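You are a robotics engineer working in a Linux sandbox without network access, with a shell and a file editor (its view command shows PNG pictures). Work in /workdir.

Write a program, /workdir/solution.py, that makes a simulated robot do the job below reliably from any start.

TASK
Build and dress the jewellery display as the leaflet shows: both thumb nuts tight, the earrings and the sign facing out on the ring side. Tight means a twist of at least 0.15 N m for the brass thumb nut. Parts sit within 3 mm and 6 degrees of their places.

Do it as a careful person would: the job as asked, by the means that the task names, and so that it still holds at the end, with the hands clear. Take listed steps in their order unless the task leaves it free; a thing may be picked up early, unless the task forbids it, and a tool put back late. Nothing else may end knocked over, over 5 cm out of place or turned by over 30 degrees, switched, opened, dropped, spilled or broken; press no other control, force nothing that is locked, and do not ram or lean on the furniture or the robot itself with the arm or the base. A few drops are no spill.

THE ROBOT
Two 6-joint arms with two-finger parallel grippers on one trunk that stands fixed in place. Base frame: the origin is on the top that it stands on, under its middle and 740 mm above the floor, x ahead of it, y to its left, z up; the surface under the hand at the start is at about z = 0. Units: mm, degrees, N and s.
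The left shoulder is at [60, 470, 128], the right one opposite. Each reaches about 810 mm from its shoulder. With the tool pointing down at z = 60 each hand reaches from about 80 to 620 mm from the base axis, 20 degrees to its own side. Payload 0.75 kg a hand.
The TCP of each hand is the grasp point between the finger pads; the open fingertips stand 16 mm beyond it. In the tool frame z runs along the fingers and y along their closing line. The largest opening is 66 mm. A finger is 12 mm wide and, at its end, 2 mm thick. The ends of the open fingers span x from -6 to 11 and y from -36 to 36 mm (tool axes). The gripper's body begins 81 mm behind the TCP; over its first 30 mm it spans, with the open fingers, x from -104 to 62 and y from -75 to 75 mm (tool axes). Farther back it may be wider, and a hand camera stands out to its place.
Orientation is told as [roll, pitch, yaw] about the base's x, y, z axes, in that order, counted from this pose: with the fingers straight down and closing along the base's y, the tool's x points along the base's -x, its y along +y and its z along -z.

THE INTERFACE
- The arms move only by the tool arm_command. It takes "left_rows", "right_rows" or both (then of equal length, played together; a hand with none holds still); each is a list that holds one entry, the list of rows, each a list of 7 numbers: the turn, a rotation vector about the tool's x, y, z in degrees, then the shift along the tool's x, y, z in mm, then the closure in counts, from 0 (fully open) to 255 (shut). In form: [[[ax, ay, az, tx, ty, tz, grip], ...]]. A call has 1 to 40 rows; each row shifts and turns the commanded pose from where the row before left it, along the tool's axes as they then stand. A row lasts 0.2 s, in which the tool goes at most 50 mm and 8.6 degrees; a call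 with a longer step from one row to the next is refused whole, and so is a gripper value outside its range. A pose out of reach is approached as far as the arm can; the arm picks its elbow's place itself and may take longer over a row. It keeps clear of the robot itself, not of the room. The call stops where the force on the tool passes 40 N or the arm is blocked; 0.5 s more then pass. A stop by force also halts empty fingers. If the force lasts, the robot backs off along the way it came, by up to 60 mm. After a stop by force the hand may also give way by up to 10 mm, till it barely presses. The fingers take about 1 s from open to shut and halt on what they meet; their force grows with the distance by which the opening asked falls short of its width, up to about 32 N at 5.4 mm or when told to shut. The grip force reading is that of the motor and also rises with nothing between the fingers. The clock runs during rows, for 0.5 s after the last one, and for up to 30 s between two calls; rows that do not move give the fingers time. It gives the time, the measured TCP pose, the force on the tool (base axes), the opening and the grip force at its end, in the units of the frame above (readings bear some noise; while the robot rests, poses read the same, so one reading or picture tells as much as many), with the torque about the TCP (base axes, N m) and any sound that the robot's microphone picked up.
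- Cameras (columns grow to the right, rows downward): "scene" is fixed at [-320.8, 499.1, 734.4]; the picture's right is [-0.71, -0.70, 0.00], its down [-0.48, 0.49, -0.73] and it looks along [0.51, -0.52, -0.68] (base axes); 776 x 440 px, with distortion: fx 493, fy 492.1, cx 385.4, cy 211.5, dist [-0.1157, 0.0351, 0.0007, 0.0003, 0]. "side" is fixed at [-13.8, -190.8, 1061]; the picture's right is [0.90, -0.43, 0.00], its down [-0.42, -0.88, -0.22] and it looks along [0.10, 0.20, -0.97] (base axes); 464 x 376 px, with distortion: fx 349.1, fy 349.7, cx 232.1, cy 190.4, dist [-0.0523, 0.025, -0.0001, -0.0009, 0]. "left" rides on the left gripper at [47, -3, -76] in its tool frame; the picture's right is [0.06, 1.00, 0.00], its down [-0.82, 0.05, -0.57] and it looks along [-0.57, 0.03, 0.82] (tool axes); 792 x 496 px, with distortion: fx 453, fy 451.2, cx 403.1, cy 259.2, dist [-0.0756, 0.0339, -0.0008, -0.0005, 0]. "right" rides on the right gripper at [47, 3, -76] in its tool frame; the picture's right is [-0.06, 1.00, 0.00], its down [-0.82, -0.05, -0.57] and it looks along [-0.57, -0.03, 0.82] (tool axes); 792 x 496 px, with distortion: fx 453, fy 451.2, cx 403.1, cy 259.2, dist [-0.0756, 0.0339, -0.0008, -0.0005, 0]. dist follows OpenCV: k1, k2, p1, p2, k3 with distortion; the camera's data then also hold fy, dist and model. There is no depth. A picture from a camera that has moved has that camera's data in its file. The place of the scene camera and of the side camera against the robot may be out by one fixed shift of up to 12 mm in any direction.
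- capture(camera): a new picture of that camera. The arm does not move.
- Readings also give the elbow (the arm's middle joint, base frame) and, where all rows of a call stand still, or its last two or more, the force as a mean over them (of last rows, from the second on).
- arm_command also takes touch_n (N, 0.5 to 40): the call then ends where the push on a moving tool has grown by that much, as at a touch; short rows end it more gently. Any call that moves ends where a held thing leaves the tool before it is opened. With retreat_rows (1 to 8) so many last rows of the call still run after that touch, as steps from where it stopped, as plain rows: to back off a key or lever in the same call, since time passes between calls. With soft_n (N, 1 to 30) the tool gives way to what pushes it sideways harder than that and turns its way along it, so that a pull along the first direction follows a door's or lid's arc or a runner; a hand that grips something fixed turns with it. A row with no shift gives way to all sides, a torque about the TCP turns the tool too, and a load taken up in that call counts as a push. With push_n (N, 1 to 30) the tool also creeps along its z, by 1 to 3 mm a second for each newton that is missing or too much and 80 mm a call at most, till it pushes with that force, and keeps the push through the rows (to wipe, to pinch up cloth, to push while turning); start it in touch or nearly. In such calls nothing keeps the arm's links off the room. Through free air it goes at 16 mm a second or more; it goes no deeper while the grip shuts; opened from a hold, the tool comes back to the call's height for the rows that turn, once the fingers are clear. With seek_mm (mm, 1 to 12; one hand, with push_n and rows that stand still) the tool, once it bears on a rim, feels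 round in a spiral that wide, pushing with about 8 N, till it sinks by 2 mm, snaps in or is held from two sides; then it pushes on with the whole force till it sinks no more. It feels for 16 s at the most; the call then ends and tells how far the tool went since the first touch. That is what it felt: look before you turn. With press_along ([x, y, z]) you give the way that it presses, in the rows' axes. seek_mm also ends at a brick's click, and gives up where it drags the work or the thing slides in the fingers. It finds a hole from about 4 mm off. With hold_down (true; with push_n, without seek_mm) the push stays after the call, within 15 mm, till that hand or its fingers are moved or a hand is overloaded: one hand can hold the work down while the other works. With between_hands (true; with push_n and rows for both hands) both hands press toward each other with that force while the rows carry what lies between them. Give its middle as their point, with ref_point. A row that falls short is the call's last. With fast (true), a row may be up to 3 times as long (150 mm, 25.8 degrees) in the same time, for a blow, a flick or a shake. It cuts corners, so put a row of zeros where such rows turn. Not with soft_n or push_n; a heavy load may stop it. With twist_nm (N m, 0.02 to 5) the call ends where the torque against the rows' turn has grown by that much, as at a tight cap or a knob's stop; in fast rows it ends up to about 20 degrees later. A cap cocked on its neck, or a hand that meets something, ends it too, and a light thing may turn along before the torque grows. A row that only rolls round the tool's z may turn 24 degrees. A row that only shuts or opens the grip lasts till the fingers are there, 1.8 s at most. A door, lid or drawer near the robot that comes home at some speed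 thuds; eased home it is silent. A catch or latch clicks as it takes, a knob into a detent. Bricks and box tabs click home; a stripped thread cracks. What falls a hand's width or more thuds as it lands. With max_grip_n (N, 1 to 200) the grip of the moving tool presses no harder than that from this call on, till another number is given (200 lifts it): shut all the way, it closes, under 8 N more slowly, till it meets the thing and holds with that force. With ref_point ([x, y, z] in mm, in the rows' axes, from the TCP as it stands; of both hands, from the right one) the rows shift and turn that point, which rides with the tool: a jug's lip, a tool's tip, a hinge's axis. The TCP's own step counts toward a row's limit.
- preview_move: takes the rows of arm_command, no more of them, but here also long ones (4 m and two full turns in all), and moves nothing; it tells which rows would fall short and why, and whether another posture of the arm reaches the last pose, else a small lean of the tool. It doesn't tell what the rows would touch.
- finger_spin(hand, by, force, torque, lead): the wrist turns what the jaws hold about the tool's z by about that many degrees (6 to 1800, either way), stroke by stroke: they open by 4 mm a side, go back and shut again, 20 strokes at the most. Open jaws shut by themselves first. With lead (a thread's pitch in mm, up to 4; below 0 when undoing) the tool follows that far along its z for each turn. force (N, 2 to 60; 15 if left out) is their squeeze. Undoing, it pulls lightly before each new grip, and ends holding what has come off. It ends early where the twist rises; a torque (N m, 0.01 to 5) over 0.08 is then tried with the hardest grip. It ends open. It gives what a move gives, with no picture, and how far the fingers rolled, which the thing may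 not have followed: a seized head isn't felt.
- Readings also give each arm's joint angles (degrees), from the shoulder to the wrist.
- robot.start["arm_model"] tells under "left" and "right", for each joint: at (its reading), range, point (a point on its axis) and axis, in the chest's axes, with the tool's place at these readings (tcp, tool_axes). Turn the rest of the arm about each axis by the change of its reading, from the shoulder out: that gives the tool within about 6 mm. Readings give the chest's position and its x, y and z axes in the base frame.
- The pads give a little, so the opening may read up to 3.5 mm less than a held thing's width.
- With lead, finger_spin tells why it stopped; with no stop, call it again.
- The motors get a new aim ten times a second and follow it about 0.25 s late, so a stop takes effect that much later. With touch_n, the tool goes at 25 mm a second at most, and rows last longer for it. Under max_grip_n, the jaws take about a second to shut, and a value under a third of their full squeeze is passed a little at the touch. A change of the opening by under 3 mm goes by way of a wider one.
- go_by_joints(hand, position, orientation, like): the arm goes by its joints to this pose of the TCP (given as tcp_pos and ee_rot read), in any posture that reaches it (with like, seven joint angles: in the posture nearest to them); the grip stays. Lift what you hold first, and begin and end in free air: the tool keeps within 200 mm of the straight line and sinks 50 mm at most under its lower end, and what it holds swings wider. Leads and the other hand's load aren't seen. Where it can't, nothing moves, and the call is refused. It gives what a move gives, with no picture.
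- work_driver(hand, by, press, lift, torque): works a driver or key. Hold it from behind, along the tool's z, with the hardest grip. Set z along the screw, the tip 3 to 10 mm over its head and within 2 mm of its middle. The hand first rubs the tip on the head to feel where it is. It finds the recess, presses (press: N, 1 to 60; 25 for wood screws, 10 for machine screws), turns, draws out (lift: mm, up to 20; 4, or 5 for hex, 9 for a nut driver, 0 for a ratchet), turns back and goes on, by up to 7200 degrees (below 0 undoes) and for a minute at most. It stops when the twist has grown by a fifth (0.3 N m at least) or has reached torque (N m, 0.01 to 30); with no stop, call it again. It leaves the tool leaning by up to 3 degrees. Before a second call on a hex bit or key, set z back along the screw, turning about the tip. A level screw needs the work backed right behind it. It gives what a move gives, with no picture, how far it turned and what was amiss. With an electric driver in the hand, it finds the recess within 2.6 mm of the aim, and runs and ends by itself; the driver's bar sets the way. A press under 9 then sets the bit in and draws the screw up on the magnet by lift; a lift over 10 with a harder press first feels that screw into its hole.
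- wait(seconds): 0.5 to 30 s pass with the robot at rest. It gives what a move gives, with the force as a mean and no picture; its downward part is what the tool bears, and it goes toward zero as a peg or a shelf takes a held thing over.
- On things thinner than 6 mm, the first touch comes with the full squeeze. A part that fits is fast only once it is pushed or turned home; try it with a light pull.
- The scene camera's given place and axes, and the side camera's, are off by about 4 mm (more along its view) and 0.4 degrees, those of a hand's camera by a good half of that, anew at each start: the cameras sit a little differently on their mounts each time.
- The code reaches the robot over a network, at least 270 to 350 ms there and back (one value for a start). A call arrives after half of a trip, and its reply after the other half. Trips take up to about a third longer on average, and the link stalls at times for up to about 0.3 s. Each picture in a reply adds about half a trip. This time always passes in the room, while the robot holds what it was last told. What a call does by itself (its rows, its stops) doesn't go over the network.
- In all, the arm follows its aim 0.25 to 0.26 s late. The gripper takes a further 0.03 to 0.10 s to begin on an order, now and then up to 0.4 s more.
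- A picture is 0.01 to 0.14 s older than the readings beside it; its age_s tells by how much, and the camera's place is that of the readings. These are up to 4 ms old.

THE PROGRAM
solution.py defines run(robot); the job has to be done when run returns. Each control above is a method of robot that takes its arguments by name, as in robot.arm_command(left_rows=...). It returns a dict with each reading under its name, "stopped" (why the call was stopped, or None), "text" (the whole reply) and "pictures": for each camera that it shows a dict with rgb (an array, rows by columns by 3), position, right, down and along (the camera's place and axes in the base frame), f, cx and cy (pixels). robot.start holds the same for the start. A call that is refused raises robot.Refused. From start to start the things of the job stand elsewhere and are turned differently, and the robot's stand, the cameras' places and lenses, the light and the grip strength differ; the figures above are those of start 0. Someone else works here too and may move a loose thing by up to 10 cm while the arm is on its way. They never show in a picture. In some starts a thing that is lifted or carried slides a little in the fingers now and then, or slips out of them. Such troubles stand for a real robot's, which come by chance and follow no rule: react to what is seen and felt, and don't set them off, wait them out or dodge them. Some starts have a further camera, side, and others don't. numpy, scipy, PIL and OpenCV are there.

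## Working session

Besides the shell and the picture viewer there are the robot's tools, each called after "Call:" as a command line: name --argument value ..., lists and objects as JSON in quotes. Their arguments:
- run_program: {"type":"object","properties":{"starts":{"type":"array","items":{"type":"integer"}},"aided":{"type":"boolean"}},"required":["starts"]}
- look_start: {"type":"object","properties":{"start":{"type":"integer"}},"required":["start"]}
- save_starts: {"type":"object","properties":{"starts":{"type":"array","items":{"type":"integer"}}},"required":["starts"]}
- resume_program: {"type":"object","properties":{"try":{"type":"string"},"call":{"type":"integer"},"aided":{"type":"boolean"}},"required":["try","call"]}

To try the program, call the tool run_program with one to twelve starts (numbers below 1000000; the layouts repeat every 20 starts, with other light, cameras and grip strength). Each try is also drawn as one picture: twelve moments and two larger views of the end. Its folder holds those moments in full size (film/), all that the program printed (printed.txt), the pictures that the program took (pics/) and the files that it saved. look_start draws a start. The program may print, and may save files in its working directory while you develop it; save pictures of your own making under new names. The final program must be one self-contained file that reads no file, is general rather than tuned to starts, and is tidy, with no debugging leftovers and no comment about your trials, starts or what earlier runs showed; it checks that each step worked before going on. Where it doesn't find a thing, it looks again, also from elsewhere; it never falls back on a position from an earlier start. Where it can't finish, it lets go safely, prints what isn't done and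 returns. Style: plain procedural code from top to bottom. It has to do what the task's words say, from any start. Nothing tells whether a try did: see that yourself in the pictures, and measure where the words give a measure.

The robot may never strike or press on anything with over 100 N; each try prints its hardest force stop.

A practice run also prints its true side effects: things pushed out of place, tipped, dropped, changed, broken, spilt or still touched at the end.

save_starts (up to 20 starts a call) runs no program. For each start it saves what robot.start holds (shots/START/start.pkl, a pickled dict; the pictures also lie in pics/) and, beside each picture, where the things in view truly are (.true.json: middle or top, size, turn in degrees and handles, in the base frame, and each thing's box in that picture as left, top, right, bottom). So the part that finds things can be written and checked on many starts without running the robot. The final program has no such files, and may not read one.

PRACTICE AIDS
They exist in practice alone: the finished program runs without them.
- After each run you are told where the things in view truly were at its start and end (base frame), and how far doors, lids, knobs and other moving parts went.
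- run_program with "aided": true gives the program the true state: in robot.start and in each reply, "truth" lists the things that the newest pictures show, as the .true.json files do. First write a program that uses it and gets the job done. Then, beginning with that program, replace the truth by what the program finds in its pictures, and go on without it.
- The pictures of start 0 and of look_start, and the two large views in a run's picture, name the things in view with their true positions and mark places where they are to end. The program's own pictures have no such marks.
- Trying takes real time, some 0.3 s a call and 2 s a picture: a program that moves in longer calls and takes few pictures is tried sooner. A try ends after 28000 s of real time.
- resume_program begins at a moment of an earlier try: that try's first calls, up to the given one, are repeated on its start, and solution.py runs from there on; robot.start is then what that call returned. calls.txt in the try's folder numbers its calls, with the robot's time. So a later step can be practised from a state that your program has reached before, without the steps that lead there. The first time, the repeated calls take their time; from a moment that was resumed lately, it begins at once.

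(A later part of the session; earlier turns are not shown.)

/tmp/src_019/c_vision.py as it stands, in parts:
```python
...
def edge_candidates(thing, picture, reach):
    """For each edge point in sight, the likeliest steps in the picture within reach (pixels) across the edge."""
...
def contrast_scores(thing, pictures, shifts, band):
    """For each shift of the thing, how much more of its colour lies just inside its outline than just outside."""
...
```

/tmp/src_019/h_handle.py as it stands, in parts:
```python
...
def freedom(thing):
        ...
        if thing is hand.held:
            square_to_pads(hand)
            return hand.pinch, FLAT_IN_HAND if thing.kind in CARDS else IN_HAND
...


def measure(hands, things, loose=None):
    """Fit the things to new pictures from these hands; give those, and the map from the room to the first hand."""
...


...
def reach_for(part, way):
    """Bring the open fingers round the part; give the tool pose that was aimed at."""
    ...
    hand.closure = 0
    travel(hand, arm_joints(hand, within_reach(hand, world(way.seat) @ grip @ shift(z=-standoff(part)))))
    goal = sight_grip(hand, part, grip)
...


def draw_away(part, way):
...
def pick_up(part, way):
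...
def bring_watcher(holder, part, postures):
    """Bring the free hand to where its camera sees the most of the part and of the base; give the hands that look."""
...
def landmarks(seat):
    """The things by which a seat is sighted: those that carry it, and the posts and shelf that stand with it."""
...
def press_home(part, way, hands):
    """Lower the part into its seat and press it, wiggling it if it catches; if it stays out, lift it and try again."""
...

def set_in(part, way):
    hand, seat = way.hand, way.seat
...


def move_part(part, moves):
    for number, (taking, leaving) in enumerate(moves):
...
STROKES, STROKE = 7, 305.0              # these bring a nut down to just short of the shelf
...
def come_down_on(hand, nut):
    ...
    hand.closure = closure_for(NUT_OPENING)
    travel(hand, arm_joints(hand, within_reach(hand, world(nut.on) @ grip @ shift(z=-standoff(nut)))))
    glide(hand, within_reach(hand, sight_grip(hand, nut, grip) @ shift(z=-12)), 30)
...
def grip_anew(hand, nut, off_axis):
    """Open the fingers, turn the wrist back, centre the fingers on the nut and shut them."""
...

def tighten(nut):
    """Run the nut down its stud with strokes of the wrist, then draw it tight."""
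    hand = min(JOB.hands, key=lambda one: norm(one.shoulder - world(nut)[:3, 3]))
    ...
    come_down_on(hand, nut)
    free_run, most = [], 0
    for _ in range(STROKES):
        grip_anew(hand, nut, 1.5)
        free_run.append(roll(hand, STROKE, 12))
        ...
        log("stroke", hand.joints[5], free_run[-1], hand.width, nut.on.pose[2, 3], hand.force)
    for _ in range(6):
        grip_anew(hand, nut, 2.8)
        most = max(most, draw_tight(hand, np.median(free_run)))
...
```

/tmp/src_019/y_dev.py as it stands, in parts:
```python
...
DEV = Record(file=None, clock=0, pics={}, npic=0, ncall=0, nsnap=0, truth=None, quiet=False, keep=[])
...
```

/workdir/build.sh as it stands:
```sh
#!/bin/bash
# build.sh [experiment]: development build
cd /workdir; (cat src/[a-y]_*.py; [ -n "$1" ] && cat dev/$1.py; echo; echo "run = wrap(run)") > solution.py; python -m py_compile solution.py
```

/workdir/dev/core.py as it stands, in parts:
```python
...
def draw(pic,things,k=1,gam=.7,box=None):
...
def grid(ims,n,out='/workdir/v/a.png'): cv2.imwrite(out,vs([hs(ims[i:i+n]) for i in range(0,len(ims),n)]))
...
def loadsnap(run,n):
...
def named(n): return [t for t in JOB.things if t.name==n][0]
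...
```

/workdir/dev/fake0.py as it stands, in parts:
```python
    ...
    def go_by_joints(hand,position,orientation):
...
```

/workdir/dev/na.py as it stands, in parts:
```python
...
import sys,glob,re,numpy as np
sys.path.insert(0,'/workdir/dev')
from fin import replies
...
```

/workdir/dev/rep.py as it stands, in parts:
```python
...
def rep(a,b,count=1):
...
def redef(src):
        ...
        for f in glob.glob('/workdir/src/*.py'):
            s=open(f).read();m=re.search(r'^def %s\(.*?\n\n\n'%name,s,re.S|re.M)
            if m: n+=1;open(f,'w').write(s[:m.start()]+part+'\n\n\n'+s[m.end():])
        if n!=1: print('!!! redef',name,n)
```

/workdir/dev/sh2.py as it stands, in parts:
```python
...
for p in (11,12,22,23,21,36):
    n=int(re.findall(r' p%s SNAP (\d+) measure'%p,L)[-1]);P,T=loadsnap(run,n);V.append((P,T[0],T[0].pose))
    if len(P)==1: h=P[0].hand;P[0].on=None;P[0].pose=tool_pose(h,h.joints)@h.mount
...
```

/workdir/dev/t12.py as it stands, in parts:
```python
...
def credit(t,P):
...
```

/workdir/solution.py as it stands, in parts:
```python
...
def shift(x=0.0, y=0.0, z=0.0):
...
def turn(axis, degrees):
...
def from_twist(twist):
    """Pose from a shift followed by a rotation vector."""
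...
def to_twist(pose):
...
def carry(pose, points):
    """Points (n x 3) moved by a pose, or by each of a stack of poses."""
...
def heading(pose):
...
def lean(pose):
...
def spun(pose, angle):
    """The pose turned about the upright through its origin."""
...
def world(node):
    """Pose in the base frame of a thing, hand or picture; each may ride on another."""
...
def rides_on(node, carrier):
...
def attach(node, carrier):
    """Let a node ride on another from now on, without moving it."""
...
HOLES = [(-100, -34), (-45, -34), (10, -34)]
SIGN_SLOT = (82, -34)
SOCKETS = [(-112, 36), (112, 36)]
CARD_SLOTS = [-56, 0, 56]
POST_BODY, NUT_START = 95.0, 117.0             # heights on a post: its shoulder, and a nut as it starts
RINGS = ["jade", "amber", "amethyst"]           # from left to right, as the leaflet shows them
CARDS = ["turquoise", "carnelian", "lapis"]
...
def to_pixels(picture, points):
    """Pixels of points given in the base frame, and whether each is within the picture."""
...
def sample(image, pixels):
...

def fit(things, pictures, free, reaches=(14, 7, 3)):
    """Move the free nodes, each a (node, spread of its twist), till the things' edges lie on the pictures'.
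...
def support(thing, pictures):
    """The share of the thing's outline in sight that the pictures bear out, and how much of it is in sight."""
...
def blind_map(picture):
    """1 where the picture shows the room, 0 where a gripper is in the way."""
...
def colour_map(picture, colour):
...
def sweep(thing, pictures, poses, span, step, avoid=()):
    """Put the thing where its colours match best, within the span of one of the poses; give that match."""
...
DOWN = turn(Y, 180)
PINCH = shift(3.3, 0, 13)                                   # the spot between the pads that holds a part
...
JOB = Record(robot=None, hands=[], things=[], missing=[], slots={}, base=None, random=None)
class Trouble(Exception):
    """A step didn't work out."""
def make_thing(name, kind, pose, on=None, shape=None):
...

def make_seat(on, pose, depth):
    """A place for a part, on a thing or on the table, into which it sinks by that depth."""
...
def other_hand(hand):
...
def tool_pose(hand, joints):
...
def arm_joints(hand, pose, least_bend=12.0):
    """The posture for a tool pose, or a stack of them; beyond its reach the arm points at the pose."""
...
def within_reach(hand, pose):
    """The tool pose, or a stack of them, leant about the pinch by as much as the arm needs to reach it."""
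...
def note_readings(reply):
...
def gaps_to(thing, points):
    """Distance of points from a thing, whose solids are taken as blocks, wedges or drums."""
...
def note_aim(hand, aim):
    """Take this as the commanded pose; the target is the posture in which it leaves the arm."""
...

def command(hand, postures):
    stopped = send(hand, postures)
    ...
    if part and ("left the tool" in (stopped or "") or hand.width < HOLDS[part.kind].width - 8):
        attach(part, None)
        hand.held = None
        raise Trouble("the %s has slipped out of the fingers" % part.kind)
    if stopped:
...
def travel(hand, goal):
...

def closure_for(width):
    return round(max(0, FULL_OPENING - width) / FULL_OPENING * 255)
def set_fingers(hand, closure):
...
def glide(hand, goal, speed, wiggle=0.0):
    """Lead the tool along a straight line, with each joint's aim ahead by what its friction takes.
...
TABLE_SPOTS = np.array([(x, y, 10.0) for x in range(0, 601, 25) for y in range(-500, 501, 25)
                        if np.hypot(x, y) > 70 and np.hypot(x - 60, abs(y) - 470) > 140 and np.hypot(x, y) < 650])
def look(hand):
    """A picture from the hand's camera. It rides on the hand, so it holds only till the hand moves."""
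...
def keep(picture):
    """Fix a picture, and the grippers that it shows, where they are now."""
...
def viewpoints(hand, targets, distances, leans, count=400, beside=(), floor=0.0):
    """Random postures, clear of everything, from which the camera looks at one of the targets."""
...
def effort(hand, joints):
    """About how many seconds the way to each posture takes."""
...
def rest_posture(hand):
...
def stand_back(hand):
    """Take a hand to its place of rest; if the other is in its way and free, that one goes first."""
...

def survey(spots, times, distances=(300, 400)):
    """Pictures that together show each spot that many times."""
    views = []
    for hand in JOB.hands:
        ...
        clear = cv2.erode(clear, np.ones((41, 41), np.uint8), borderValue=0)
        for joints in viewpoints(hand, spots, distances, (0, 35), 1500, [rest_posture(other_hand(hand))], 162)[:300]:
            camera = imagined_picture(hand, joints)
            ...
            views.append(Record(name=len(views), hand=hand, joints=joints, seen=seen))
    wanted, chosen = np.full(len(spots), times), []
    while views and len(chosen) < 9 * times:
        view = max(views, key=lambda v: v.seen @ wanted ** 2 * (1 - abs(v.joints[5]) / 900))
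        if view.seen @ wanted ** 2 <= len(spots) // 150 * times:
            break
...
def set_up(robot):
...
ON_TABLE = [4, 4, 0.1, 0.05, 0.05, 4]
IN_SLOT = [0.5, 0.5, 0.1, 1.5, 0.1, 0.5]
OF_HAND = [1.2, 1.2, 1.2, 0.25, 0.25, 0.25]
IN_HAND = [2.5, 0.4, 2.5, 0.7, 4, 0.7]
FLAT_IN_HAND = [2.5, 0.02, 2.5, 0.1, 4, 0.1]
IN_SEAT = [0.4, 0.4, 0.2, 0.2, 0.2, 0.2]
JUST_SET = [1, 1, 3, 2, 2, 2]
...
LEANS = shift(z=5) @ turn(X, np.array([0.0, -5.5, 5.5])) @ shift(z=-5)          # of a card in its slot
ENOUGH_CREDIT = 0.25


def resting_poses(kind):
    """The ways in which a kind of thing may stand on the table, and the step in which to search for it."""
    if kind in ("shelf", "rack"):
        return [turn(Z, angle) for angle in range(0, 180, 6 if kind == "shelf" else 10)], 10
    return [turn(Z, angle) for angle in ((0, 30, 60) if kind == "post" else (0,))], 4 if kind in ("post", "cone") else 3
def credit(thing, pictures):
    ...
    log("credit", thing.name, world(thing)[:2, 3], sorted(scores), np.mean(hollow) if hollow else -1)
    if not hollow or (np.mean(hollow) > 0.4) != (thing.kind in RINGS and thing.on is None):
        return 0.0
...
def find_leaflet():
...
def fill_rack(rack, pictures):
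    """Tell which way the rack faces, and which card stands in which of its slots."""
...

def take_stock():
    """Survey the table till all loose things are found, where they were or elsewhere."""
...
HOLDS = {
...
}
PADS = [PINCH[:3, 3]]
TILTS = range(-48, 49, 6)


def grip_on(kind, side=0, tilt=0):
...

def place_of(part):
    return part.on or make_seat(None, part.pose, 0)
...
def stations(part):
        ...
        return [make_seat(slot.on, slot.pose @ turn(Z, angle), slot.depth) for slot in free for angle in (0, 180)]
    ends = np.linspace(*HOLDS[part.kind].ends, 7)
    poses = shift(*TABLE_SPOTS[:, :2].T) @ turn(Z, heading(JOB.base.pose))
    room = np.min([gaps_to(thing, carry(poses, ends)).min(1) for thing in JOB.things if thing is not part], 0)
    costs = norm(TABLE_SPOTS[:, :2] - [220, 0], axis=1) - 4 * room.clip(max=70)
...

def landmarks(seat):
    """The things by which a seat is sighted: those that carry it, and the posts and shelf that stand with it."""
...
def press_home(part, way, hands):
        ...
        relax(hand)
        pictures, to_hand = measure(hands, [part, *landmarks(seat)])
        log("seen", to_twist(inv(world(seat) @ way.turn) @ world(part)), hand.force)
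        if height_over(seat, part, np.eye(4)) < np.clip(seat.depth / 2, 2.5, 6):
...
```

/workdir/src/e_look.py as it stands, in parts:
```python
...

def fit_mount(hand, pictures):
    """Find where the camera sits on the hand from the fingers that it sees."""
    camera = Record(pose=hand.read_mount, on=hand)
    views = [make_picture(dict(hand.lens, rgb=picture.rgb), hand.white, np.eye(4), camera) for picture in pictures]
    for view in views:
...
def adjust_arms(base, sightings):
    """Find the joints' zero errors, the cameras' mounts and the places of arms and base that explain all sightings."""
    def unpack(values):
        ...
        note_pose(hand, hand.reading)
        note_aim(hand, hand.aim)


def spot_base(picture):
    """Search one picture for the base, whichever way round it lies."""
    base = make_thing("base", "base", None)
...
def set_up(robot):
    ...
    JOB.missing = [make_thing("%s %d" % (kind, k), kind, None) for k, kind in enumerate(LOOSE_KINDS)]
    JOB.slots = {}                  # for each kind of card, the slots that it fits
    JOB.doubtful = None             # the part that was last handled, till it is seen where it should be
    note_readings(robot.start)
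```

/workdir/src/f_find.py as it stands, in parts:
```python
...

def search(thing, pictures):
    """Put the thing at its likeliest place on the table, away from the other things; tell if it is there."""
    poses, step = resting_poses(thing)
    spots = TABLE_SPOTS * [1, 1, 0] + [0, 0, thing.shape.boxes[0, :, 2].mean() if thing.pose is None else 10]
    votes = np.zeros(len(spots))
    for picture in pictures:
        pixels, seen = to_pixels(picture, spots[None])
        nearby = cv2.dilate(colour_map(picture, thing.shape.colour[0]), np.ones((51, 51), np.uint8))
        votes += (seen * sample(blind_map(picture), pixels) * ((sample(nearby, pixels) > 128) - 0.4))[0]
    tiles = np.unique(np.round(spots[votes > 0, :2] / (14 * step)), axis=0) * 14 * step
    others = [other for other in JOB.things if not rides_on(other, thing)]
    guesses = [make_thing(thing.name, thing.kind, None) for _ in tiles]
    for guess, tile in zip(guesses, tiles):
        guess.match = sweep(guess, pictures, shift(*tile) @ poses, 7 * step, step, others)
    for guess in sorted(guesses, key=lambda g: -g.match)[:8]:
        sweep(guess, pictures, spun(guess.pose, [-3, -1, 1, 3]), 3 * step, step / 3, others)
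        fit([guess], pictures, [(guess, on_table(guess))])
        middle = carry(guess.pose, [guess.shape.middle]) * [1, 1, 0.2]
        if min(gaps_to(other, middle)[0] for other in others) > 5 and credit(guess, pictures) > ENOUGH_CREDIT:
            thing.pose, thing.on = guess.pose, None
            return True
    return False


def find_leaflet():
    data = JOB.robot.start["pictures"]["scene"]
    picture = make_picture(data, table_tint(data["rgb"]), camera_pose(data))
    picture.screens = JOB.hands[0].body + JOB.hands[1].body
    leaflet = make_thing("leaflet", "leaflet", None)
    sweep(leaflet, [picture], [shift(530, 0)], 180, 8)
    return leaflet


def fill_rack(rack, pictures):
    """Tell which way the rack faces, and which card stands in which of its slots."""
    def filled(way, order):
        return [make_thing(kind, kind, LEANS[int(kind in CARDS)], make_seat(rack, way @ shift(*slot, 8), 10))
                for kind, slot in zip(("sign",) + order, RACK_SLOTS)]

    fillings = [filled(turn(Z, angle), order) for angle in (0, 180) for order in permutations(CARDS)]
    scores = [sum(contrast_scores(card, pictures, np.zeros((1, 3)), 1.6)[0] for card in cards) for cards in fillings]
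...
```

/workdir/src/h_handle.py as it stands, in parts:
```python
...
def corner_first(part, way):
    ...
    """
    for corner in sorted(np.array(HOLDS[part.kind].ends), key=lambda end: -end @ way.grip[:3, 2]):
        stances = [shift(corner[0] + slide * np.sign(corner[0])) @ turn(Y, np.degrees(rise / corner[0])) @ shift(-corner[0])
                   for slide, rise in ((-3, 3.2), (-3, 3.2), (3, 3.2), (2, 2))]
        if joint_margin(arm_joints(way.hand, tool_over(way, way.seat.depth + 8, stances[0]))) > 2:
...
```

```bash
cd /workdir && cat > /tmp/e.py <<'EOF'
import sys,re;sys.path.insert(0,'/workdir/dev')
from rep import *
rep('''def command(hand, postures):''','''def take_charge(hand):
    """Send the hand to a given pose near by, which makes its commanded pose known."""
    place = [round(value) for value in hand.reading[:3, 3] + [0, 20 * hand.side, 20]]
    note_readings(JOB.robot.go_by_joints(hand=hand.name, position=place, orientation=[0, 0, 0]))
    note_aim(hand, shift(*place) @ DOWN)


def command(hand, postures):''')
rep('''# the part that was last handled, till it is seen where it should be''','''# the thing that last wasn't seen where it should be''')
rep('''ENOUGH_CREDIT = 0.25
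''','''LYING = {"cone": shift(-20, 0, 15.2) @ turn(Y, 102), "post": shift(-50, 0, 10) @ turn(Y, 90)}
ENOUGH_CREDIT = 0.25
''')
redef('''
def resting_poses(kind):
    pass
''')
rep('''def resting_poses(kind):
    pass
''','''def resting_poses(thing):
    """The ways in which a thing may rest on the table. One that was found before may have toppled since."""
    angles = {"shelf": range(0, 180, 6), "rack": range(0, 180, 10), "post": range(0, 90, 30)}.get(thing.kind, [0])
    if thing.kind in LYING and thing.pose is not None:
        return np.concatenate([turn(Z, angles), turn(Z, range(0, 360, 15)) @ LYING[thing.kind]])
    return turn(Z, angles)


def search_step(thing):
    return 10 if thing.shape.radius > 80 else 4 if thing.shape.radius > 25 else 3


def square_to_pads(hand):
    """A held part lies flat between the pads: it can only have slid along them or swung about the pinch."""
    part, grip = hand.held, hand.taken.grip
    slide = to_twist(inv(PINCH) @ hand.pinch.pose @ part.pose @ grip @ PINCH) * [1, 0, 1, 0, 1, 0]
    hand.pinch.pose, part.pose = PINCH, from_twist(slide) @ inv(grip @ PINCH)


def freedom(thing):
    """The node that a fit may move to match the thing, and how far. A seated thing is first put in its place."""
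    for hand in JOB.hands:
        if thing is hand.held:
            square_to_pads(hand)
            return hand.pinch, FLAT_IN_HAND if thing.kind in CARDS else IN_HAND
    if thing.on is None:
        return thing, (np.reshape(ON_TABLE, (2, 3)) @ thing.pose[:3, :3] ** 2).ravel()
    thing.pose = np.eye(4)
    return thing, IN_SLOT if thing.kind in JOB.slots else IN_SEAT


def match(things, pictures, hands=(), loose=None):
    """Fit the things to the pictures, along with the hands on which these ride."""
    free = [(node, JUST_SET if node is loose else spread) for node, spread in map(freedom, things)]
    for thing, (node, _) in zip(things, free):
        if thing.kind in CARDS and node is thing and thing.on:
            sweep(thing, pictures, LEANS, 0, 1)
    fit(things, pictures, free + [(hand, OF_HAND) for hand in hands], (24, 12, 6, 3) if hands else (14, 7, 3))


def others_than(thing):
    return [other for other in JOB.things if not rides_on(other, thing)]


def home_in(thing, pictures):
    step = search_step(thing)
    sweep(thing, pictures, spun(thing.pose, [-3, -1, 1, 3]), 3 * step, step / 3, others_than(thing))
    match([thing], pictures)
''')
s=open('/workdir/src/h_handle.py').read()
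for n in ('freedom','square_to_pads'):
    m=re.search(r'^def %s\(.*?\n\n\n'%n,s,re.S|re.M);s=s[:m.start()]+s[m.end():]
open('/workdir/src/h_handle.py','w').write(s)
rep('def fit(things, pictures, free, reaches=(14, 7, 3)):','def fit(things, pictures, free, reaches):')
redef('''
def search(thing, pictures):
    """Put the thing at its likeliest place on the table, away from the other things; tell if it is there."""
    poses, step, votes = resting_poses(thing), search_step(thing), np.zeros(len(TABLE_SPOTS))
    for picture in pictures:
        pixels, seen = to_pixels(picture, TABLE_SPOTS[None])
        nearby = cv2.dilate(colour_map(picture, thing.shape.colour[0]), np.ones((51, 51), np.uint8))
        votes += (seen * sample(blind_map(picture), pixels) * ((sample(nearby, pixels) > 128) - 0.4))[0]
    tiles = np.unique(np.round(TABLE_SPOTS[votes > 0, :2] / (14 * step)), axis=0) * 14 * step
    guesses = [make_thing(thing.name, thing.kind, None) for _ in tiles]
    for guess, tile in zip(guesses, tiles):
        guess.score = sweep(guess, pictures, shift(*tile) @ poses, 7 * step, step, JOB.things)
    for guess in sorted(guesses, key=lambda one: -one.score)[:8]:
        home_in(guess, pictures)
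        middle = carry(guess.pose, [guess.shape.middle]) * [1, 1, 0.2]
        if min(gaps_to(other, middle)[0] for other in JOB.things) > 5 and credit(guess, pictures) > ENOUGH_CREDIT:
            thing.pose, thing.on = guess.pose, None
            return True
    return False


def take_stock():
    """Survey the table till all things are found, where they were or elsewhere."""
    pictures = survey()
    recheck(pictures)
    for attempt in range(3):
        pictures += survey() if attempt else []
        for thing in list(JOB.missing):
            if search(thing, pictures):
                JOB.missing.remove(thing)
                JOB.things.append(thing)
                if thing.kind == "rack":
                    fill_rack(thing, pictures)
        snapshot("found", pictures)
        if not JOB.missing:
            return pictures
    raise Trouble("not found: " + ", ".join(thing.kind for thing in JOB.missing))


def measure(hands, things, loose=None):
    """Fit the things to new pictures from these hands; give those, and the map from the room to the first hand."""
    pictures = [look(hand) for hand in hands]
    told = hands[0].pose
    match(things, pictures, hands, loose)
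    if things[0] is hands[0].held and not shown(things[0], pictures):
        sweep(things[0], pictures, SLIDES @ things[0].pose, 0, 1)
        match(things, pictures, hands)
    log("measure", *[to_twist(inv(tool_pose(h, h.joints)) @ h.pose)[:3] for h in hands], *["| " + " ".join("%s %.2f/%.2f" % (t.kind, *support(t, [p])) for t in things) for p in pictures])
    snapshot("measure", pictures, things)
    return [keep(picture) for picture in pictures], told @ inv(hands[0].pose)


def confirm(things, pictures):
    for thing in things:
        if not shown(thing, pictures):
            JOB.doubtful = thing
            raise Trouble("the %s isn't where it was expected" % thing.kind)


def tool_over(way, height, stance=np.eye(4)):
    """The tool pose that holds the part at that height over its seat."""
    return shift(z=height) @ world(way.seat) @ stance @ way.turn @ inv(way.hand.pinch.pose @ way.hand.held.pose)


def height_over(seat, part, to_hand):
    return (world(part) - to_hand @ world(seat))[2, 3]


def set_in(part, way):
    hand, seat = way.hand, way.seat
    travel_to(hand, tool_over(way, seat.depth + 22))
    leaving = within_reach(hand, tool_over(way, 0) @ shift(z=[0, -standoff(part)]))
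    hands = bring_watcher(hand, part, [hand.joints, *arm_joints(hand, leaving)])
    press_home(part, way, hands)
    let_go(part, way)
    pictures, _ = measure(hands, [part, *landmarks(seat)], part if seat.on else None)
    log("placed", part.name, to_twist(part.pose))
    log_truth(part)
    confirm([part], pictures)
    if seat.on and (norm(part.pose[:3, 3]) > 4.5 or lean(part.pose) > 11):
        attach(part, make_seat(seat.on, seat.pose @ part.pose, seat.depth))
        raise Trouble("the %s doesn't sit right" % part.kind)


def stand_upright(card):
    """With loose fingers, tip a card back so that its foot slides to the slot's front wall, then raise it against that.

    From anywhere else in the slot it would sag forward under its earrings.
    """
    way = min(ways_at(card, card.on), key=lambda one: one.cost)
    if way.cost == np.inf:
        raise Trouble("no hand reaches the %s" % card.kind)
    way.opening = 50
    goal = reach_for(card, way)
    set_fingers(way.hand, closure_for(5))
    for backward in (7.8, -2):
        glide(way.hand, shift(*backward * world(card.on)[:3, 1]) @ goal, 6)
        log("led", backward, (way.hand.pose - goal)[:3, 3] @ world(card.on)[:3, :3], way.hand.width, way.hand.force)
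    draw_away(card, way)


def ways_at(part, seat):
    tilts = range(30, 103, 6) if toppled(part) else range(-48, 49, 6)
    return [best_way(hand, grip_on(part.kind, side, tilt), part, seat)
            for hand, side, tilt in product(JOB.hands, HOLDS[part.kind].sides, tilts)]
''')
rep('''TILTS = range(-48, 49, 6)
''','')
rep('''def place_of(part):''','''def toppled(part):
    return lean(world(part)) > 45


def place_of(part):''')
rep('''    poses = shift(*TABLE_SPOTS[:, :2].T) @ turn(Z, heading(JOB.base.pose))
''','''    stance = turn(Z, 180) @ LYING[part.kind] if toppled(part) else turn(Z, heading(JOB.base.pose))
    poses = shift(*TABLE_SPOTS[:, :2].T) @ stance
''')
rep('''    ends = np.linspace(*HOLDS[part.kind].ends, 7)
''','''    ends = np.linspace(*part.shape.corners[[0, -1]] * [0, 0, 1] if toppled(part) else HOLDS[part.kind].ends, 7)
''')
rep('''def take_stock():''','''def recheck(pictures):
    """Follow the known things to where the pictures show them; the parts that they don't bear out are missing."""
    for thing in [t for t in JOB.things if t is JOB.doubtful or t.on is None and t.kind in ("base", "rack", *HOLDS)]:
        if search_step(thing) == 10:            # shifted lengthways, a long thing would still half match its old place
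            sweep(thing, pictures, spun(thing.pose, range(-42, 43, 6)), 110, 10, others_than(thing))
            home_in(thing, pictures)
        match([thing], pictures)
        log("recheck", thing.name, to_twist(world(thing)))
        if thing.kind in HOLDS and credit(thing, pictures) < ENOUGH_CREDIT * (0.4 if thing.on else 1):
            lose(thing)
    JOB.doubtful = None


def take_stock():''')
rep('''def make_seat(on, pose, depth):''','''def lose(thing):
    JOB.things.remove(thing)
    JOB.missing.append(thing)


def make_seat(on, pose, depth):''')
rep('''        attach(part, None)
        hand.held = None
''','''        lose(part)
        hand.held = None
''')
rep('''def closure_for(width):''','''def travel_to(hand, pose):
    travel(hand, arm_joints(hand, within_reach(hand, pose)))


def closure_for(width):''')
rep('travel(hand, arm_joints(hand, within_reach(hand, world(way.seat) @ grip @ shift(z=-standoff(part)))))','travel_to(hand, world(way.seat) @ grip @ shift(z=-standoff(part)))')
rep('travel(hand, arm_joints(hand, within_reach(hand, world(nut.on) @ grip @ shift(z=-standoff(nut)))))','travel_to(hand, world(nut.on) @ grip @ shift(z=-standoff(nut)))')
rep('''def measure(hands, things, loose=None):''','''SLIDES = np.array([shift(x, 0, z) @ turn(Y, angle)          # of a part between the pads
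                   for x, z, angle in product(range(-12, 13, 4), range(-8, 21, 4), range(-30, 31, 6))])


def shown(thing, pictures):
    return max(support(thing, [picture])[0] for picture in pictures) > 0.3


def measure(hands, things, loose=None):''')
rep('''def set_in(part, way):''','''def let_go(part, way):
    way.hand.held = None
    part.on, part.pose = (way.seat, np.eye(4)) if way.seat.on else (None, way.seat.pose)
    draw_away(part, way)


def set_in(part, way):''')
rep('''def move_part(part, moves):''','''def put_back(hand):
    """Return a held part to where it was taken. If that can't be done by sight, let it go just over that place."""
    part, way = hand.held, hand.taken
    try:
        set_in(part, way)
    except Trouble:
        if hand.held:
            travel_to(hand, tool_over(way, way.seat.depth + 22))
            glide(hand, tool_over(way, 1.8 * way.seat.depth), 15)
            JOB.doubtful = part
            let_go(part, way)


def move_part(part, moves):''')
rep('''def tighten(nut):
    """Run the nut down its stud with strokes of the wrist, then draw it tight."""''','''def tighten(nut, free_run):
    """Run the nut down its stud with strokes of the wrist, noting the twist of each in the list; then draw it tight."""''')
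rep('''    free_run, most = [], 0
    for _ in range(STROKES):
''','''    while len(free_run) < STROKES:
''')
rep('''    for _ in range(6):
        grip_anew(hand, nut, 2.8)''','''    most = 0
    for _ in range(6):
        grip_anew(hand, nut, 2.8)''')
rep('''def survey(spots, times, distances=(300, 400)):
    """Pictures that together show each spot that many times."""
    views = []''','''def survey():
    """Pictures that together show each spot of the table twice."""
    spots, views = TABLE_SPOTS, []''')
rep('viewpoints(hand, spots, distances, (0, 35)','viewpoints(hand, spots, (300, 400), (0, 35)')
rep('np.full(len(spots), times), []','np.full(len(spots), 2), []')
rep('len(chosen) < 9 * times:','len(chosen) < 18:')
rep('<= len(spots) // 150 * times:','<= 10:')
EOF
python /tmp/e.py
cat > src/i_job.py <<'EOF'
# ---------------------------------------------------------------------------
# The job
# ---------------------------------------------------------------------------

def clear_hands():
    """Put back what is held, open the fingers and draw both hands away."""
    for hand in JOB.hands:
        if hand.held:
            put_back(hand)
        elif hand.closure > closure_for(10):
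            set_fingers(hand, closure_for(hand.width + 24))
    for hand in sorted(JOB.hands, key=lambda one: -one.pose[2, 3]):
        stand_back(hand)
        set_fingers(hand, 0)


def persist(step, *arguments):
    """Do a step; when it goes wrong, clear the hands, see where everything is now and do it again."""
    for attempt in range(4):
        try:
            if attempt:
                clear_hands()
                for hand in JOB.hands:
                    take_charge(hand)
                if JOB.base in JOB.things:
                    take_stock()
            return step(*arguments)
        except (Trouble, ValueError, JOB.robot.Refused) as trouble:     # a search with no result gives a ValueError
            log("TROUBLE", trouble, traceback.format_exc() * (type(trouble) is not Trouble))
            snapshot("trouble")
            JOB.troubles += 1
            if attempt == 3 or JOB.troubles > 10:
                raise Trouble(str(trouble)) from trouble
            print("Trying again:", trouble)


def occupant(seat):
    return next((thing for thing in JOB.things if thing.on is seat), None)


def fill_next(wanted):
    """Fill the first empty seat that the arms can reach. A part that sits askew in it is set in anew."""
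    loose = [thing for thing in JOB.things if all(thing.on is not seat for _, seat in wanted)]
    empty = [(kind, seat) for kind, seat in wanted if not occupant(seat)]
    for kind, seat in empty:
        parts = [part for part in loose if part.kind == kind]
        askew = [part for part in parts if norm((world(part) - world(seat))[:3, 3]) < 20]
        moves, part = min(((plan_moves(part, seat), part) for part in askew or parts), key=lambda p: cost_of(p[0]))
        if cost_of(moves) < np.inf:
            move_part(part, moves)
            snapshot("installed")
            return
    if empty:
        raise Trouble("no hand can bring the %s to its place" % empty[0][0])


def install(wanted):
    """Fill seats, each given as (kind of part, seat); give the parts set in."""
    while not all(occupant(seat) for _, seat in wanted):
        persist(fill_next, wanted)
    return [occupant(seat) for _, seat in wanted]


def fetch_out(part, wanted):
    """Move a part to an open spot if it could hardly be reached once the wanted ones stand in their seats."""
    present = JOB.things
    JOB.things = present + [make_thing("planned", kind, world(seat)) for kind, seat in wanted]
    cost = min(way.cost for way in ways_at(part, place_of(part)))
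    spots = stations(part)
    JOB.things = present
    log("fetch", part.name, cost)
    if cost > 30 and spots:
        takings = ways_at(part, place_of(part))
        moves = min(([best_move(takings, ways_at(part, spot))] for spot in spots), key=cost_of)
        if cost_of(moves) < np.inf:
            move_part(part, moves)


def straighten(cards):
    """Stand the cards upright in their slots, and see that they stay so."""
    leaning = cards
    for _ in range(4):
        for card in leaning:
            stand_upright(card)
        for hand in sorted(JOB.hands, key=lambda one: -effort(one, rest_posture(one))):
            bring_watcher(hand, cards[1], [hand.joints])
        pictures, _ = measure(JOB.hands, cards + landmarks(cards[1].on))
        log("leans", *[lean(card.pose) for card in cards])
        confirm(cards, pictures)
        leaning = [card for card in cards if lean(card.pose) > 3.5]
        if not leaning:
            return
    raise Trouble("the %s keeps leaning" % leaning[0].kind)


def build(undone):
    """Go through the leaflet's steps, striking each off the list when it is done."""
    for hand in JOB.hands:
        take_charge(hand)
    base, leaflet = JOB.base, find_leaflet()
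    JOB.things.append(leaflet)
    persist(calibrate, base)
    JOB.things.append(base)
    fit([leaflet], persist(take_stock), [(leaflet, [10, 10, 0.1, 0.1, 0.1, 2])], (24, 10, 3))

    cones = install([("cone", make_seat(base, shift(*at, 19), 7)) for at in HOLES])
    undone.remove("cones")
    install([(stone, make_seat(cone, shift(z=12), 42)) for stone, cone in zip(RINGS, cones)])
    undone.remove("rings")
    install([("sign", make_seat(base, shift(*SIGN_SLOT, 16), 10))])
    undone.remove("sign")

    frame = [("post", make_seat(base, shift(*at, 10), 16)) for at in SOCKETS]
    frame.append(("shelf", make_seat(base, shift(0, SOCKETS[0][1], 10 + POST_BODY), 24)))
    for nut in [thing for thing in JOB.things if thing.kind == "nut"]:
        persist(fetch_out, nut, frame)
    posts = install(frame[:2])
    undone.remove("posts")
    shelf, = install(frame[2:])
    undone.remove("shelf")
    nuts = install([("nut", make_seat(post, shift(z=NUT_START), 2)) for post in posts])
    undone.remove("nuts")
    for nut in nuts:
        persist(tighten, nut, [])
        snapshot("installed")
    undone.remove("tightening the nuts")

    slots = [make_seat(shelf, shift(x, 0, 6), 10) for x in CARD_SLOTS]
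    for stone in CARDS:
        JOB.slots[stone] += slots
    cards = install(list(zip(CARDS, slots)))
    undone.remove("earring cards")
    persist(straighten, cards)
    undone.remove("straightening the cards")


def run(robot):
    set_up(robot)
    undone = ["cones", "rings", "sign", "posts", "shelf", "nuts", "tightening the nuts", "earring cards",
              "straightening the cards", "clearing the hands"]
    try:
        build(undone)
    except (Trouble, robot.Refused) as trouble:
        print("Giving up:", trouble)
    for _ in range(3):
        try:
            clear_hands()
            undone.remove("clearing the hands")
            break
        except (Trouble, ValueError, robot.Refused) as trouble:
            print("While clearing the hands:", trouble)
    print("Not done: " + ", ".join(undone) if undone else "The display is built and dressed.")


EOF
grep -h adjust runs/019*/log.txt | awk '{print $NF}' | sort -n | tail -3; for r in runs/019*; do grep adjust $r/log.txt | awk '{a[NR]=$NF} END{printf "%s/%s ", a[9],a[NR]}'; done; echo; cat dev/t12.py; ./build.sh; python -m pyflakes solution.py 2>&1 | head
```

```text
1.84
1.90
1.90
1.60/1.90 0.50/0.59 0.42/0.89 0./-0. 1.10/1.29 0.40/0.45 0.59/0.63 1.02/0.86 0.60/0.77 0.53/0.65 0.60/0.71 1.00/0.96 
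from core import *
DEV.quiet=True
_credit=credit
def credit(t,P):
    v=_credit(t,P);o.append('%s%.0f'%(t.kind[:3],100*v));return v
import core;core.credit=credit
for run in sys.argv[1:]:
    s=int(run.split('start')[1]);P=loadsnap(run,1)[0];T=truth_here(s);o=[];t0=time.time()
    JOB.things=[t for t in JOB.things if t.kind not in LOOSE_KINDS+CARDS+['sign']];JOB.slots={}
    for k,kind in enumerate(LOOSE_KINDS):
        t=make_thing(kind+str(k),kind,None)
        if search(t,P,TABLE_SPOTS):
            JOB.things.append(t)
            if kind=='rack': fill_rack(t,P)
        else: o.append('MISSING')
    o.append('| false:')
    for kind in ['post','cone','nut']+RINGS:
        n=len(o);search(make_thing('x',kind,None),P,TABLE_SPOTS);o[n:]=[max(o[n:],key=lambda v:int(v[3:]),default='-')]
    err=[(round(min(norm((world(t)-u.pose)[:2,3]) for t in JOB.things if t.kind==u.kind),1),u.kind) for u in T if any(t.kind==u.kind for t in JOB.things)]
    print(s,' '.join(o),'worst %s %s'%max(err),'%.0fs'%(time.time()-t0),flush=True)
python3.13: No module named pyflakes
```

```bash
cd /workdir && cat > /tmp/e.py <<'EOF'
import sys,re;sys.path.insert(0,'/workdir/dev')
from rep import *
rep('''        note_aim(hand, hand.aim)


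def spot_base''','''        note_aim(hand, hand.aim)
    return np.sqrt(np.mean(result.fun ** 2))


def spot_base''')
rep('''        fit_mount(hand, pictures)
        adjust_arms(base, sightings)
''','''        fit_mount(hand, pictures)
        if adjust_arms(base, sightings) > 5:
            raise Trouble("the pictures disagree about where the base is")
''')
rep('''    """Find the joints' zero errors, the cameras' mounts and the places of arms and base that explain all sightings."""''',
'''    """Fit the joints' zero errors, the mounts and the places of arms and base to all sightings; give the misfit."""''')
EOF
grep -q 'pictures disagree' src/e_look.py || python /tmp/e.py; ./build.sh
cat > dev/names.py <<'EOF'
import ast,sys,builtins,symtable,re
src=open(sys.argv[1]).read();top=symtable.symtable(src,'s','exec')
G={s.get_name() for s in top.get_symbols() if s.is_assigned() or s.is_imported() or s.is_namespace()}
def walk(t):
    for s in t.get_symbols():
        if s.is_global() and s.is_referenced() and s.get_name() not in G and not hasattr(builtins,s.get_name()): print('undefined',s.get_name(),'in',t.get_name())
    for c in t.get_children(): walk(c)
walk(top)
for g in G:
    if len(re.findall(r'\b%s\b'%g,src))<2: print('unused',g)
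for f in ast.walk(ast.parse(src)):
    if isinstance(f,ast.FunctionDef):
        L={n.id for n in ast.walk(f) if isinstance(n,ast.Name) and isinstance(n.ctx,ast.Load)}
        S={n.id for n in ast.walk(f) if isinstance(n,ast.Name) and isinstance(n.ctx,ast.Store)}|{a.arg for a in f.args.args}
        for n in S-L-{'_'}: print('unused local',n,'in',f.name)
for i,l in enumerate(src.split('\n')):
    if len(l)>120 and 'log(' not in l and len(sys.argv)>2: print('long',i+1,len(l))
EOF
python dev/names.py solution.py
sed -i 's/search(t,P,TABLE_SPOTS)/search(t,P)/; s/,P,TABLE_SPOTS)/,P)/' dev/t12.py
cd dev && (timeout 550 python t12.py 019_start20 019_start21 019_start22 019_start23 019_start24 019_start26 > /tmp/o1 2>&1 & timeout 550 python t12.py 019_start27 019_start28 019_start29 019_start30 019_start34 019_start35 > /tmp/o2 2>&1; wait); cat /tmp/o1 /tmp/o2
```

```text
unused restore
unused local pictures in press_home
unused local self in persistent_id
unused local self in persistent_load
20 rac62 she71 pos47 pos42 con50 con51 con51 nut43 nut37 jad70 amb69 ame68 | false: pos14 con2 nut0 jad2 amb2 ame2 worst 1.6 amethyst 59s
21 rac53 she73 pos45 pos50 con51 con57 con40 nut49 nut38 jad61 amb68 ame71 | false: pos4 con2 nut0 jad3 amb5 ame2 worst 3.5 amethyst 54s
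22 rac57 she55 pos40 pos46 con49 con54 con50 nut46 nut37 jad57 amb71 ame72 | false: pos10 con9 nut0 jad1 amb9 ame1 worst 20.3 shelf 63s
23 rac54 she76 pos55 pos54 con57 con50 con55 nut49 nut42 jad73 amb60 ame70 | false: pos7 con2 nut0 jad1 amb8 ame2 worst 2.5 turquoise 56s
24 rac48 she65 pos42 pos37 con38 con42 con23 con0 con10 con4 MISSING nut48 nut34 jad72 amb70 ame72 | false: pos1 con23 nut0 jad1 amb4 ame2 worst 345.6 cone 65s
26 rac56 she68 pos41 pos46 con50 con50 con48 nut46 nut42 jad74 amb63 ame74 | false: pos0 con3 nut0 jad1 amb4 ame1 worst 2.6 lapis 55s
27 rac31 she67 pos45 pos28 con56 con43 con47 nut46 nut42 jad69 amb71 ame72 | false: pos7 con3 nut1 jad1 amb1 ame1 worst 4.6 turquoise 57s
28 rac47 she68 pos54 pos42 con46 con45 con31 nut51 nut43 jad60 amb62 ame72 | false: pos7 con2 nut6 jad1 amb6 ame1 worst 1.8 lapis 61s
29 rac47 she76 pos58 pos49 con49 con51 con52 nut49 nut47 jad70 amb69 ame71 | false: pos3 con3 nut0 jad1 amb2 ame1 worst 3.6 turquoise 55s
30 rac40 she67 pos42 pos47 con43 con42 con39 nut41 nut50 jad62 amb64 ame70 | false: pos10 con1 nut0 jad1 amb1 ame1 worst 2.2 carnelian 64s
34 rac55 she73 pos57 pos48 con52 con44 con42 nut51 nut50 jad70 amb71 ame72 | false: pos5 con3 nut0 jad1 amb1 ame2 worst 5.7 turquoise 66s
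35 rac64 she74 pos47 pos43 con46 con45 con47 nut47 nut34 jad71 amb51 ame70 | false: pos6 con2 nut0 jad1 amb6 ame2 worst 2.7 cone 55s
```

```bash
cd /workdir && sed -i 's/^ENOUGH_CREDIT = 0.25/ENOUGH_CREDIT = 0.21/' src/f_find.py && grep 'credit shelf' runs/019_start22/log.txt; dev/lg 019_start22 'PLAN shelf' | grep -v settle | head -12 | cut -c1-170; cat > dev/t13.py <<'EOF'
from core import *
import re
DEV.quiet=True
for run in sys.argv[1:]:
    n=int(re.findall(r'SNAP (\d+) found',open(f'/workdir/runs/{run}/log.txt').read())[-1]);P=loadsnap(run,n)[0];o=[];t0=time.time()
    JOB.doubtful=None;old={t.name:t.pose for t in JOB.things}
    rng=np.random.default_rng(int(run[-2:]))
    for t in JOB.things:
        if t.on is None and t.kind in('base','rack','shelf'): t.pose=spun(shift(*rng.uniform(-70,70,2))@t.pose,rng.uniform(-30,30))
    recheck(P)
    print(run,'%.0fs'%(time.time()-t0),[t.name for t in JOB.missing],*['%s %s'%(t.kind,to_twist(inv(old[t.name])@t.pose)[[0,1,5]].round(1)) for t in JOB.things if t.on is None and t.kind in('base','rack','shelf')])
    for t in JOB.things:
        if t.on is not None: match([t],P);o.append('%s%.0f'%(t.kind[:3],100*credit(t,P)))
    print('   ',*o,flush=True)
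EOF
cd dev; (timeout 550 python t13.py 019_start20 019_start23 019_start26 > /tmp/o1 2>&1 & timeout 550 python t13.py 019_start27 019_start29 019_start35 019_start22 > /tmp/o2 2>&1; wait); cat /tmp/o1 /tmp/o2
```

```text
 198.8 c77 p34 credit shelf 1 [116.31 -98.33] [0.   0.37 0.45 0.49 0.53 0.57] 0.00
748 c344 p129 PLAN shelf 1 right 8.99 8.59 6.00 
761 c347 p130 measure [-1.48 .03 .81] | shelf .96/.33
765 c350 p131 measure [-.05 -.03 .42] | shelf .95/.42
765 c350 p131 at grip [1.05 -.08 -.23 .03 .12 .09]
767 c351 p131 gripped shelf 1 35.30 29.10
771 c353 p131 lifted 35.30
775 c354 p131 watcher 80 590.72
787 c358 p133 measure [.6 -.93 .39] [-.41 .74 -.68] | shelf .84/.42 base .94/.08 post .00/.00 post .00/.00 | shelf .90/.84 base .96/.73 post .79/.77 post .82/.75
787 c358 p133 in hand [-1.36 .12 -.08 -.81 -.33 .08] miss 4.56
796 c363 p135 measure [.31 -.86 .41] [-.28 .75 -.57] | shelf .83/.42 base .94/.08 post .00/.00 post .00/.00 | shelf .90/.83 base .96/.73 post .77/.56 post .79/.55
796 c363 p135 in hand [-1.15 .13 -.13 -.75 -.35 .08] miss .93
799 c364 p135 entered [-.17 -.72 20.58 -.07 .4 .08] [-1.8 -1.8 1.2]
019_start20 3s [] base [ 0.6 -1.  -0.1] rack [ 0. -0. -0.]
    sig12 tur7 car26 lap24 she35 pos0 pos0 con28 con0 con25 nut36 nut31 jad35 amb45 ame49
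019_start23 6s [] base [ 0.6 -0.2  0.1] rack [0.1 0.1 0. ] shelf [ 0. -0.  0.]
    sig47 tur9 car35 lap24 pos51 pos50 con21 con8 con27 jad28 amb37 ame45
019_start26 4s [] base [-0.5 -0.9  0.2] rack [ 0.  0. -0.]
    sig35 tur13 car19 lap21 she44 pos0 pos0 con27 con16 con28 jad24 amb33 ame46
019_start27 7s [] base [-0.2 -0.5 -0.1] rack [ 0.1 -0.1  0. ] shelf [ 0. -0. -0.]
    sig29 tur31 car46 lap6 pos47 pos22 con30 con25 con31 jad38 amb40 ame51
019_start29 7s [] base [ 0.2 -0.4 -0.2] rack [ 0.1  0.1 -0. ] shelf [ 0.  0. -0.]
    sig42 tur27 car32 lap16 con46 con27 con45 jad22
019_start35 7s [] base [0.3 0.3 0.1] rack [-0. -0. -0.] shelf [0. 0. 0.]
    sig43 tur25 car35 lap27 con45 con46 con41
019_start22 7s [] base [-0.2 -0.7 -0. ] rack [-0. -0.  0.] shelf [-20.9  -0.   -0.1]
    sig33 tur26 car23 lap31
```

```bash
cd /workdir/dev && rm -f ../v/a.png && cat > /tmp/t.py <<'EOF'
import sys;sys.path.insert(0,'/workdir/dev')
from core import *
import re
DEV.quiet=True
P=loadsnap('019_start22',1)[0];t=named('shelf 1');ims=[]
for p in P:
    if edge_candidates(t,p,3).share>.25: ims.append(draw(p,[t],.5))
grid(ims[:9],3)
p0=t.pose
for d in range(-30,41,10):
    t.pose=p0@shift(d);print(d,contrast_scores(t,P,np.zeros((1,3)),6),contrast_scores(t,P,np.zeros((1,3)),2),support(t,P))
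L=open('/workdir/runs/019_start22/log.txt').read()
for k in (130,131):
    n=int(re.findall(r' p%s SNAP (\d+) measure'%k,L)[-1]);loadsnap('019_start22',n);print(to_twist(named('shelf 1').pose))
EOF
python /tmp/t.py
```

```text
-30 [0.8] [0.73] (np.float64(0.7863864860648128), np.float64(0.7977188548297491))
-20 [0.94] [0.87] (np.float64(0.9048333206953026), np.float64(0.8295773162428055))
-10 [0.8] [0.73] (np.float64(0.7876268671511479), np.float64(0.8724879504441829))
0 [0.77] [0.71] (np.float64(0.7617524786058723), np.float64(0.9083440954978874))
10 [0.72] [0.67] (np.float64(0.730477479603913), np.float64(0.968505935937404))
20 [0.7] [0.66] (np.float64(0.689088282268413), np.float64(0.9775512274291079))
30 [0.67] [0.62] (np.float64(0.6597765354647973), np.float64(0.9897623151323907))
40 [0.63] [0.59] (np.float64(0.6324748967017705), np.float64(0.9948185818002133))
[ 115.51 -115.55    0.36    0.      0.02   86.25]
[ 115.08 -116.59    0.36    0.01    0.02   86.25]
```

```bash
cd /workdir && cat > /tmp/e.py <<'EOF'
import sys,re;sys.path.insert(0,'/workdir/dev')
from rep import *
rep('[-3, -1, 1, 3]), 3 * step, step / 3','[-3, -1, 1, 3]), 6 * step, step / 3')
rep('''    JOB.doubtful = None             # the thing that last wasn't seen where it should be
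''','')
rep('''    JOB.slots = {}                  # for each''','''    JOB.slots = {}                                          # for each''')
redef('''
def recheck(pictures):
    """Follow the things on the table to where the pictures show them; the parts that they don't show are missing."""
    for thing in [one for one in JOB.things if one.on is None and one.kind in ("base", "rack", *HOLDS)]:
        if thing.shape.radius > 80:             # shifted lengthways, a long thing would still half match its old place
            sweep(thing, pictures, spun(thing.pose, range(-42, 43, 6)), 110, 10, others_than(thing))
            home_in(thing, pictures)
        match([thing], pictures)
        log("recheck", thing.name, to_twist(world(thing)))
        if thing.kind in HOLDS and credit(thing, pictures) < ENOUGH_CREDIT:
            lose(thing)


def confirm(things, pictures):
    for thing in things:
        if not shown(thing, pictures):
            raise Trouble("the %s isn't where it was expected" % thing.kind)


def set_in(part, way):
    hand, seat = way.hand, way.seat
    travel_to(hand, tool_over(way, seat.depth + 22))
    leaving = within_reach(hand, tool_over(way, 0) @ shift(z=[0, -standoff(part)]))
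    hands = bring_watcher(hand, part, [hand.joints, *arm_joints(hand, leaving)])
    press_home(part, way, hands)
    let_go(part, way)
    if rides_on(part, JOB.base):
        check_seating(part, hands)


def put_back(hand):
    """Return a held part to where it was taken. If that can't be done by sight, let it go just over that place."""
    part, way = hand.held, hand.taken
    try:
        set_in(part, way)
    except Trouble:
        if hand.held:
            travel_to(hand, tool_over(way, way.seat.depth + 22))
            glide(hand, tool_over(way, 1.8 * way.seat.depth), 15)
            let_go(part, way)
''')
rep('''def set_in(part, way):''','''def check_seating(part, hands):
    """See that a part sits as it should. If these hands' cameras don't show it, look again from elsewhere."""
    seat = part.on
    if not shown(part, measure(hands, [part, *landmarks(seat)], part)[0]):
        watch_with_both(part)
        if not shown(part, measure(JOB.hands, [part, *landmarks(seat)], part)[0]):
            lose(part)
            raise Trouble("the %s isn't in its place" % part.kind)
    log("placed", part.name, to_twist(part.pose))
    log_truth(part)
    if norm(part.pose[:3, 3]) > 4.5 or lean(part.pose) > (11 if part.kind in CARDS else 6):
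        attach(part, make_seat(seat.on, seat.pose @ part.pose, seat.depth))
        raise Trouble("the %s doesn't sit right" % part.kind)


def set_in(part, way):''')
rep('''def landmarks(seat):''','''def watch_with_both(part):
    for hand in sorted(JOB.hands, key=lambda one: one.pose[2, 3]):
        bring_watcher(other_hand(hand), part, [other_hand(hand).joints])


def landmarks(seat):''')
rep('''        for hand in sorted(JOB.hands, key=lambda one: -effort(one, rest_posture(one))):
            bring_watcher(hand, cards[1], [hand.joints])
''','''        watch_with_both(cards[1])
''')
rep(''' != (thing.kind in RINGS and thing.on is None):''',''' != (thing.kind in RINGS):''')
rep('''        pictures, to_hand = measure(hands, [part, *landmarks(seat)])
        log("seen"''','''        _, to_hand = measure(hands, [part, *landmarks(seat)])
        log("seen"''')
EOF
python /tmp/e.py
cat > final.sh <<'EOF'
#!/bin/bash
# final.sh: the finished program, without any development aid
cd /workdir; python - <<'PY'
import glob,re
s=''.join(open(f).read() for f in sorted(glob.glob('src/[a-i]_*.py')))
s=''.join(l for l in s.splitlines(True) if not re.match(r'\s*(if .*: )?(log|snapshot|log_truth)\(',l))
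open('solution.py','w').write(s.rstrip('\n')+'\n')
PY
python -m py_compile solution.py; python dev/names.py solution.py long; wc solution.py
EOF
chmod +x final.sh; ./final.sh; awk 'length>120' solution.py
```

```text
unused local number in move_part
long 1380 124
 1714 10074 82208 solution.py
        stances = [shift(corner[0] + slide * np.sign(corner[0])) @ turn(Y, np.degrees(rise / corner[0])) @ shift(-corner[0])
```

```bash
cd /workdir && cat > /tmp/e.py <<'EOF'
import sys,re;sys.path.insert(0,'/workdir/dev')
from rep import *
redef('''
def move_part(part, moves):
    for taking, leaving in moves:
        log("PLAN", part.name, taking.hand.name, taking.cost, leaving.cost, 180 - lean(taking.grip), "relay" * (leaving is not moves[-1][1]))
        pick_up(part, taking)
        set_in(part, leaving)
''')
rep('''    for corner in sorted(np.array(HOLDS[part.kind].ends), key=lambda end: -end @ way.grip[:3, 2]):
        stances = [shift(corner[0] + slide * np.sign(corner[0])) @ turn(Y, np.degrees(rise / corner[0])) @ shift(-corner[0])
''','''    for corner, _, _ in sorted(HOLDS[part.kind].ends, key=lambda end: -way.grip[:3, 2] @ end):
        stances = [shift(corner + slide * np.sign(corner)) @ turn(Y, np.degrees(rise / corner)) @ shift(-corner)
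''')
EOF
python /tmp/e.py; ./final.sh; ./build.sh
```

```text
 1714 10075 82171 solution.py
```

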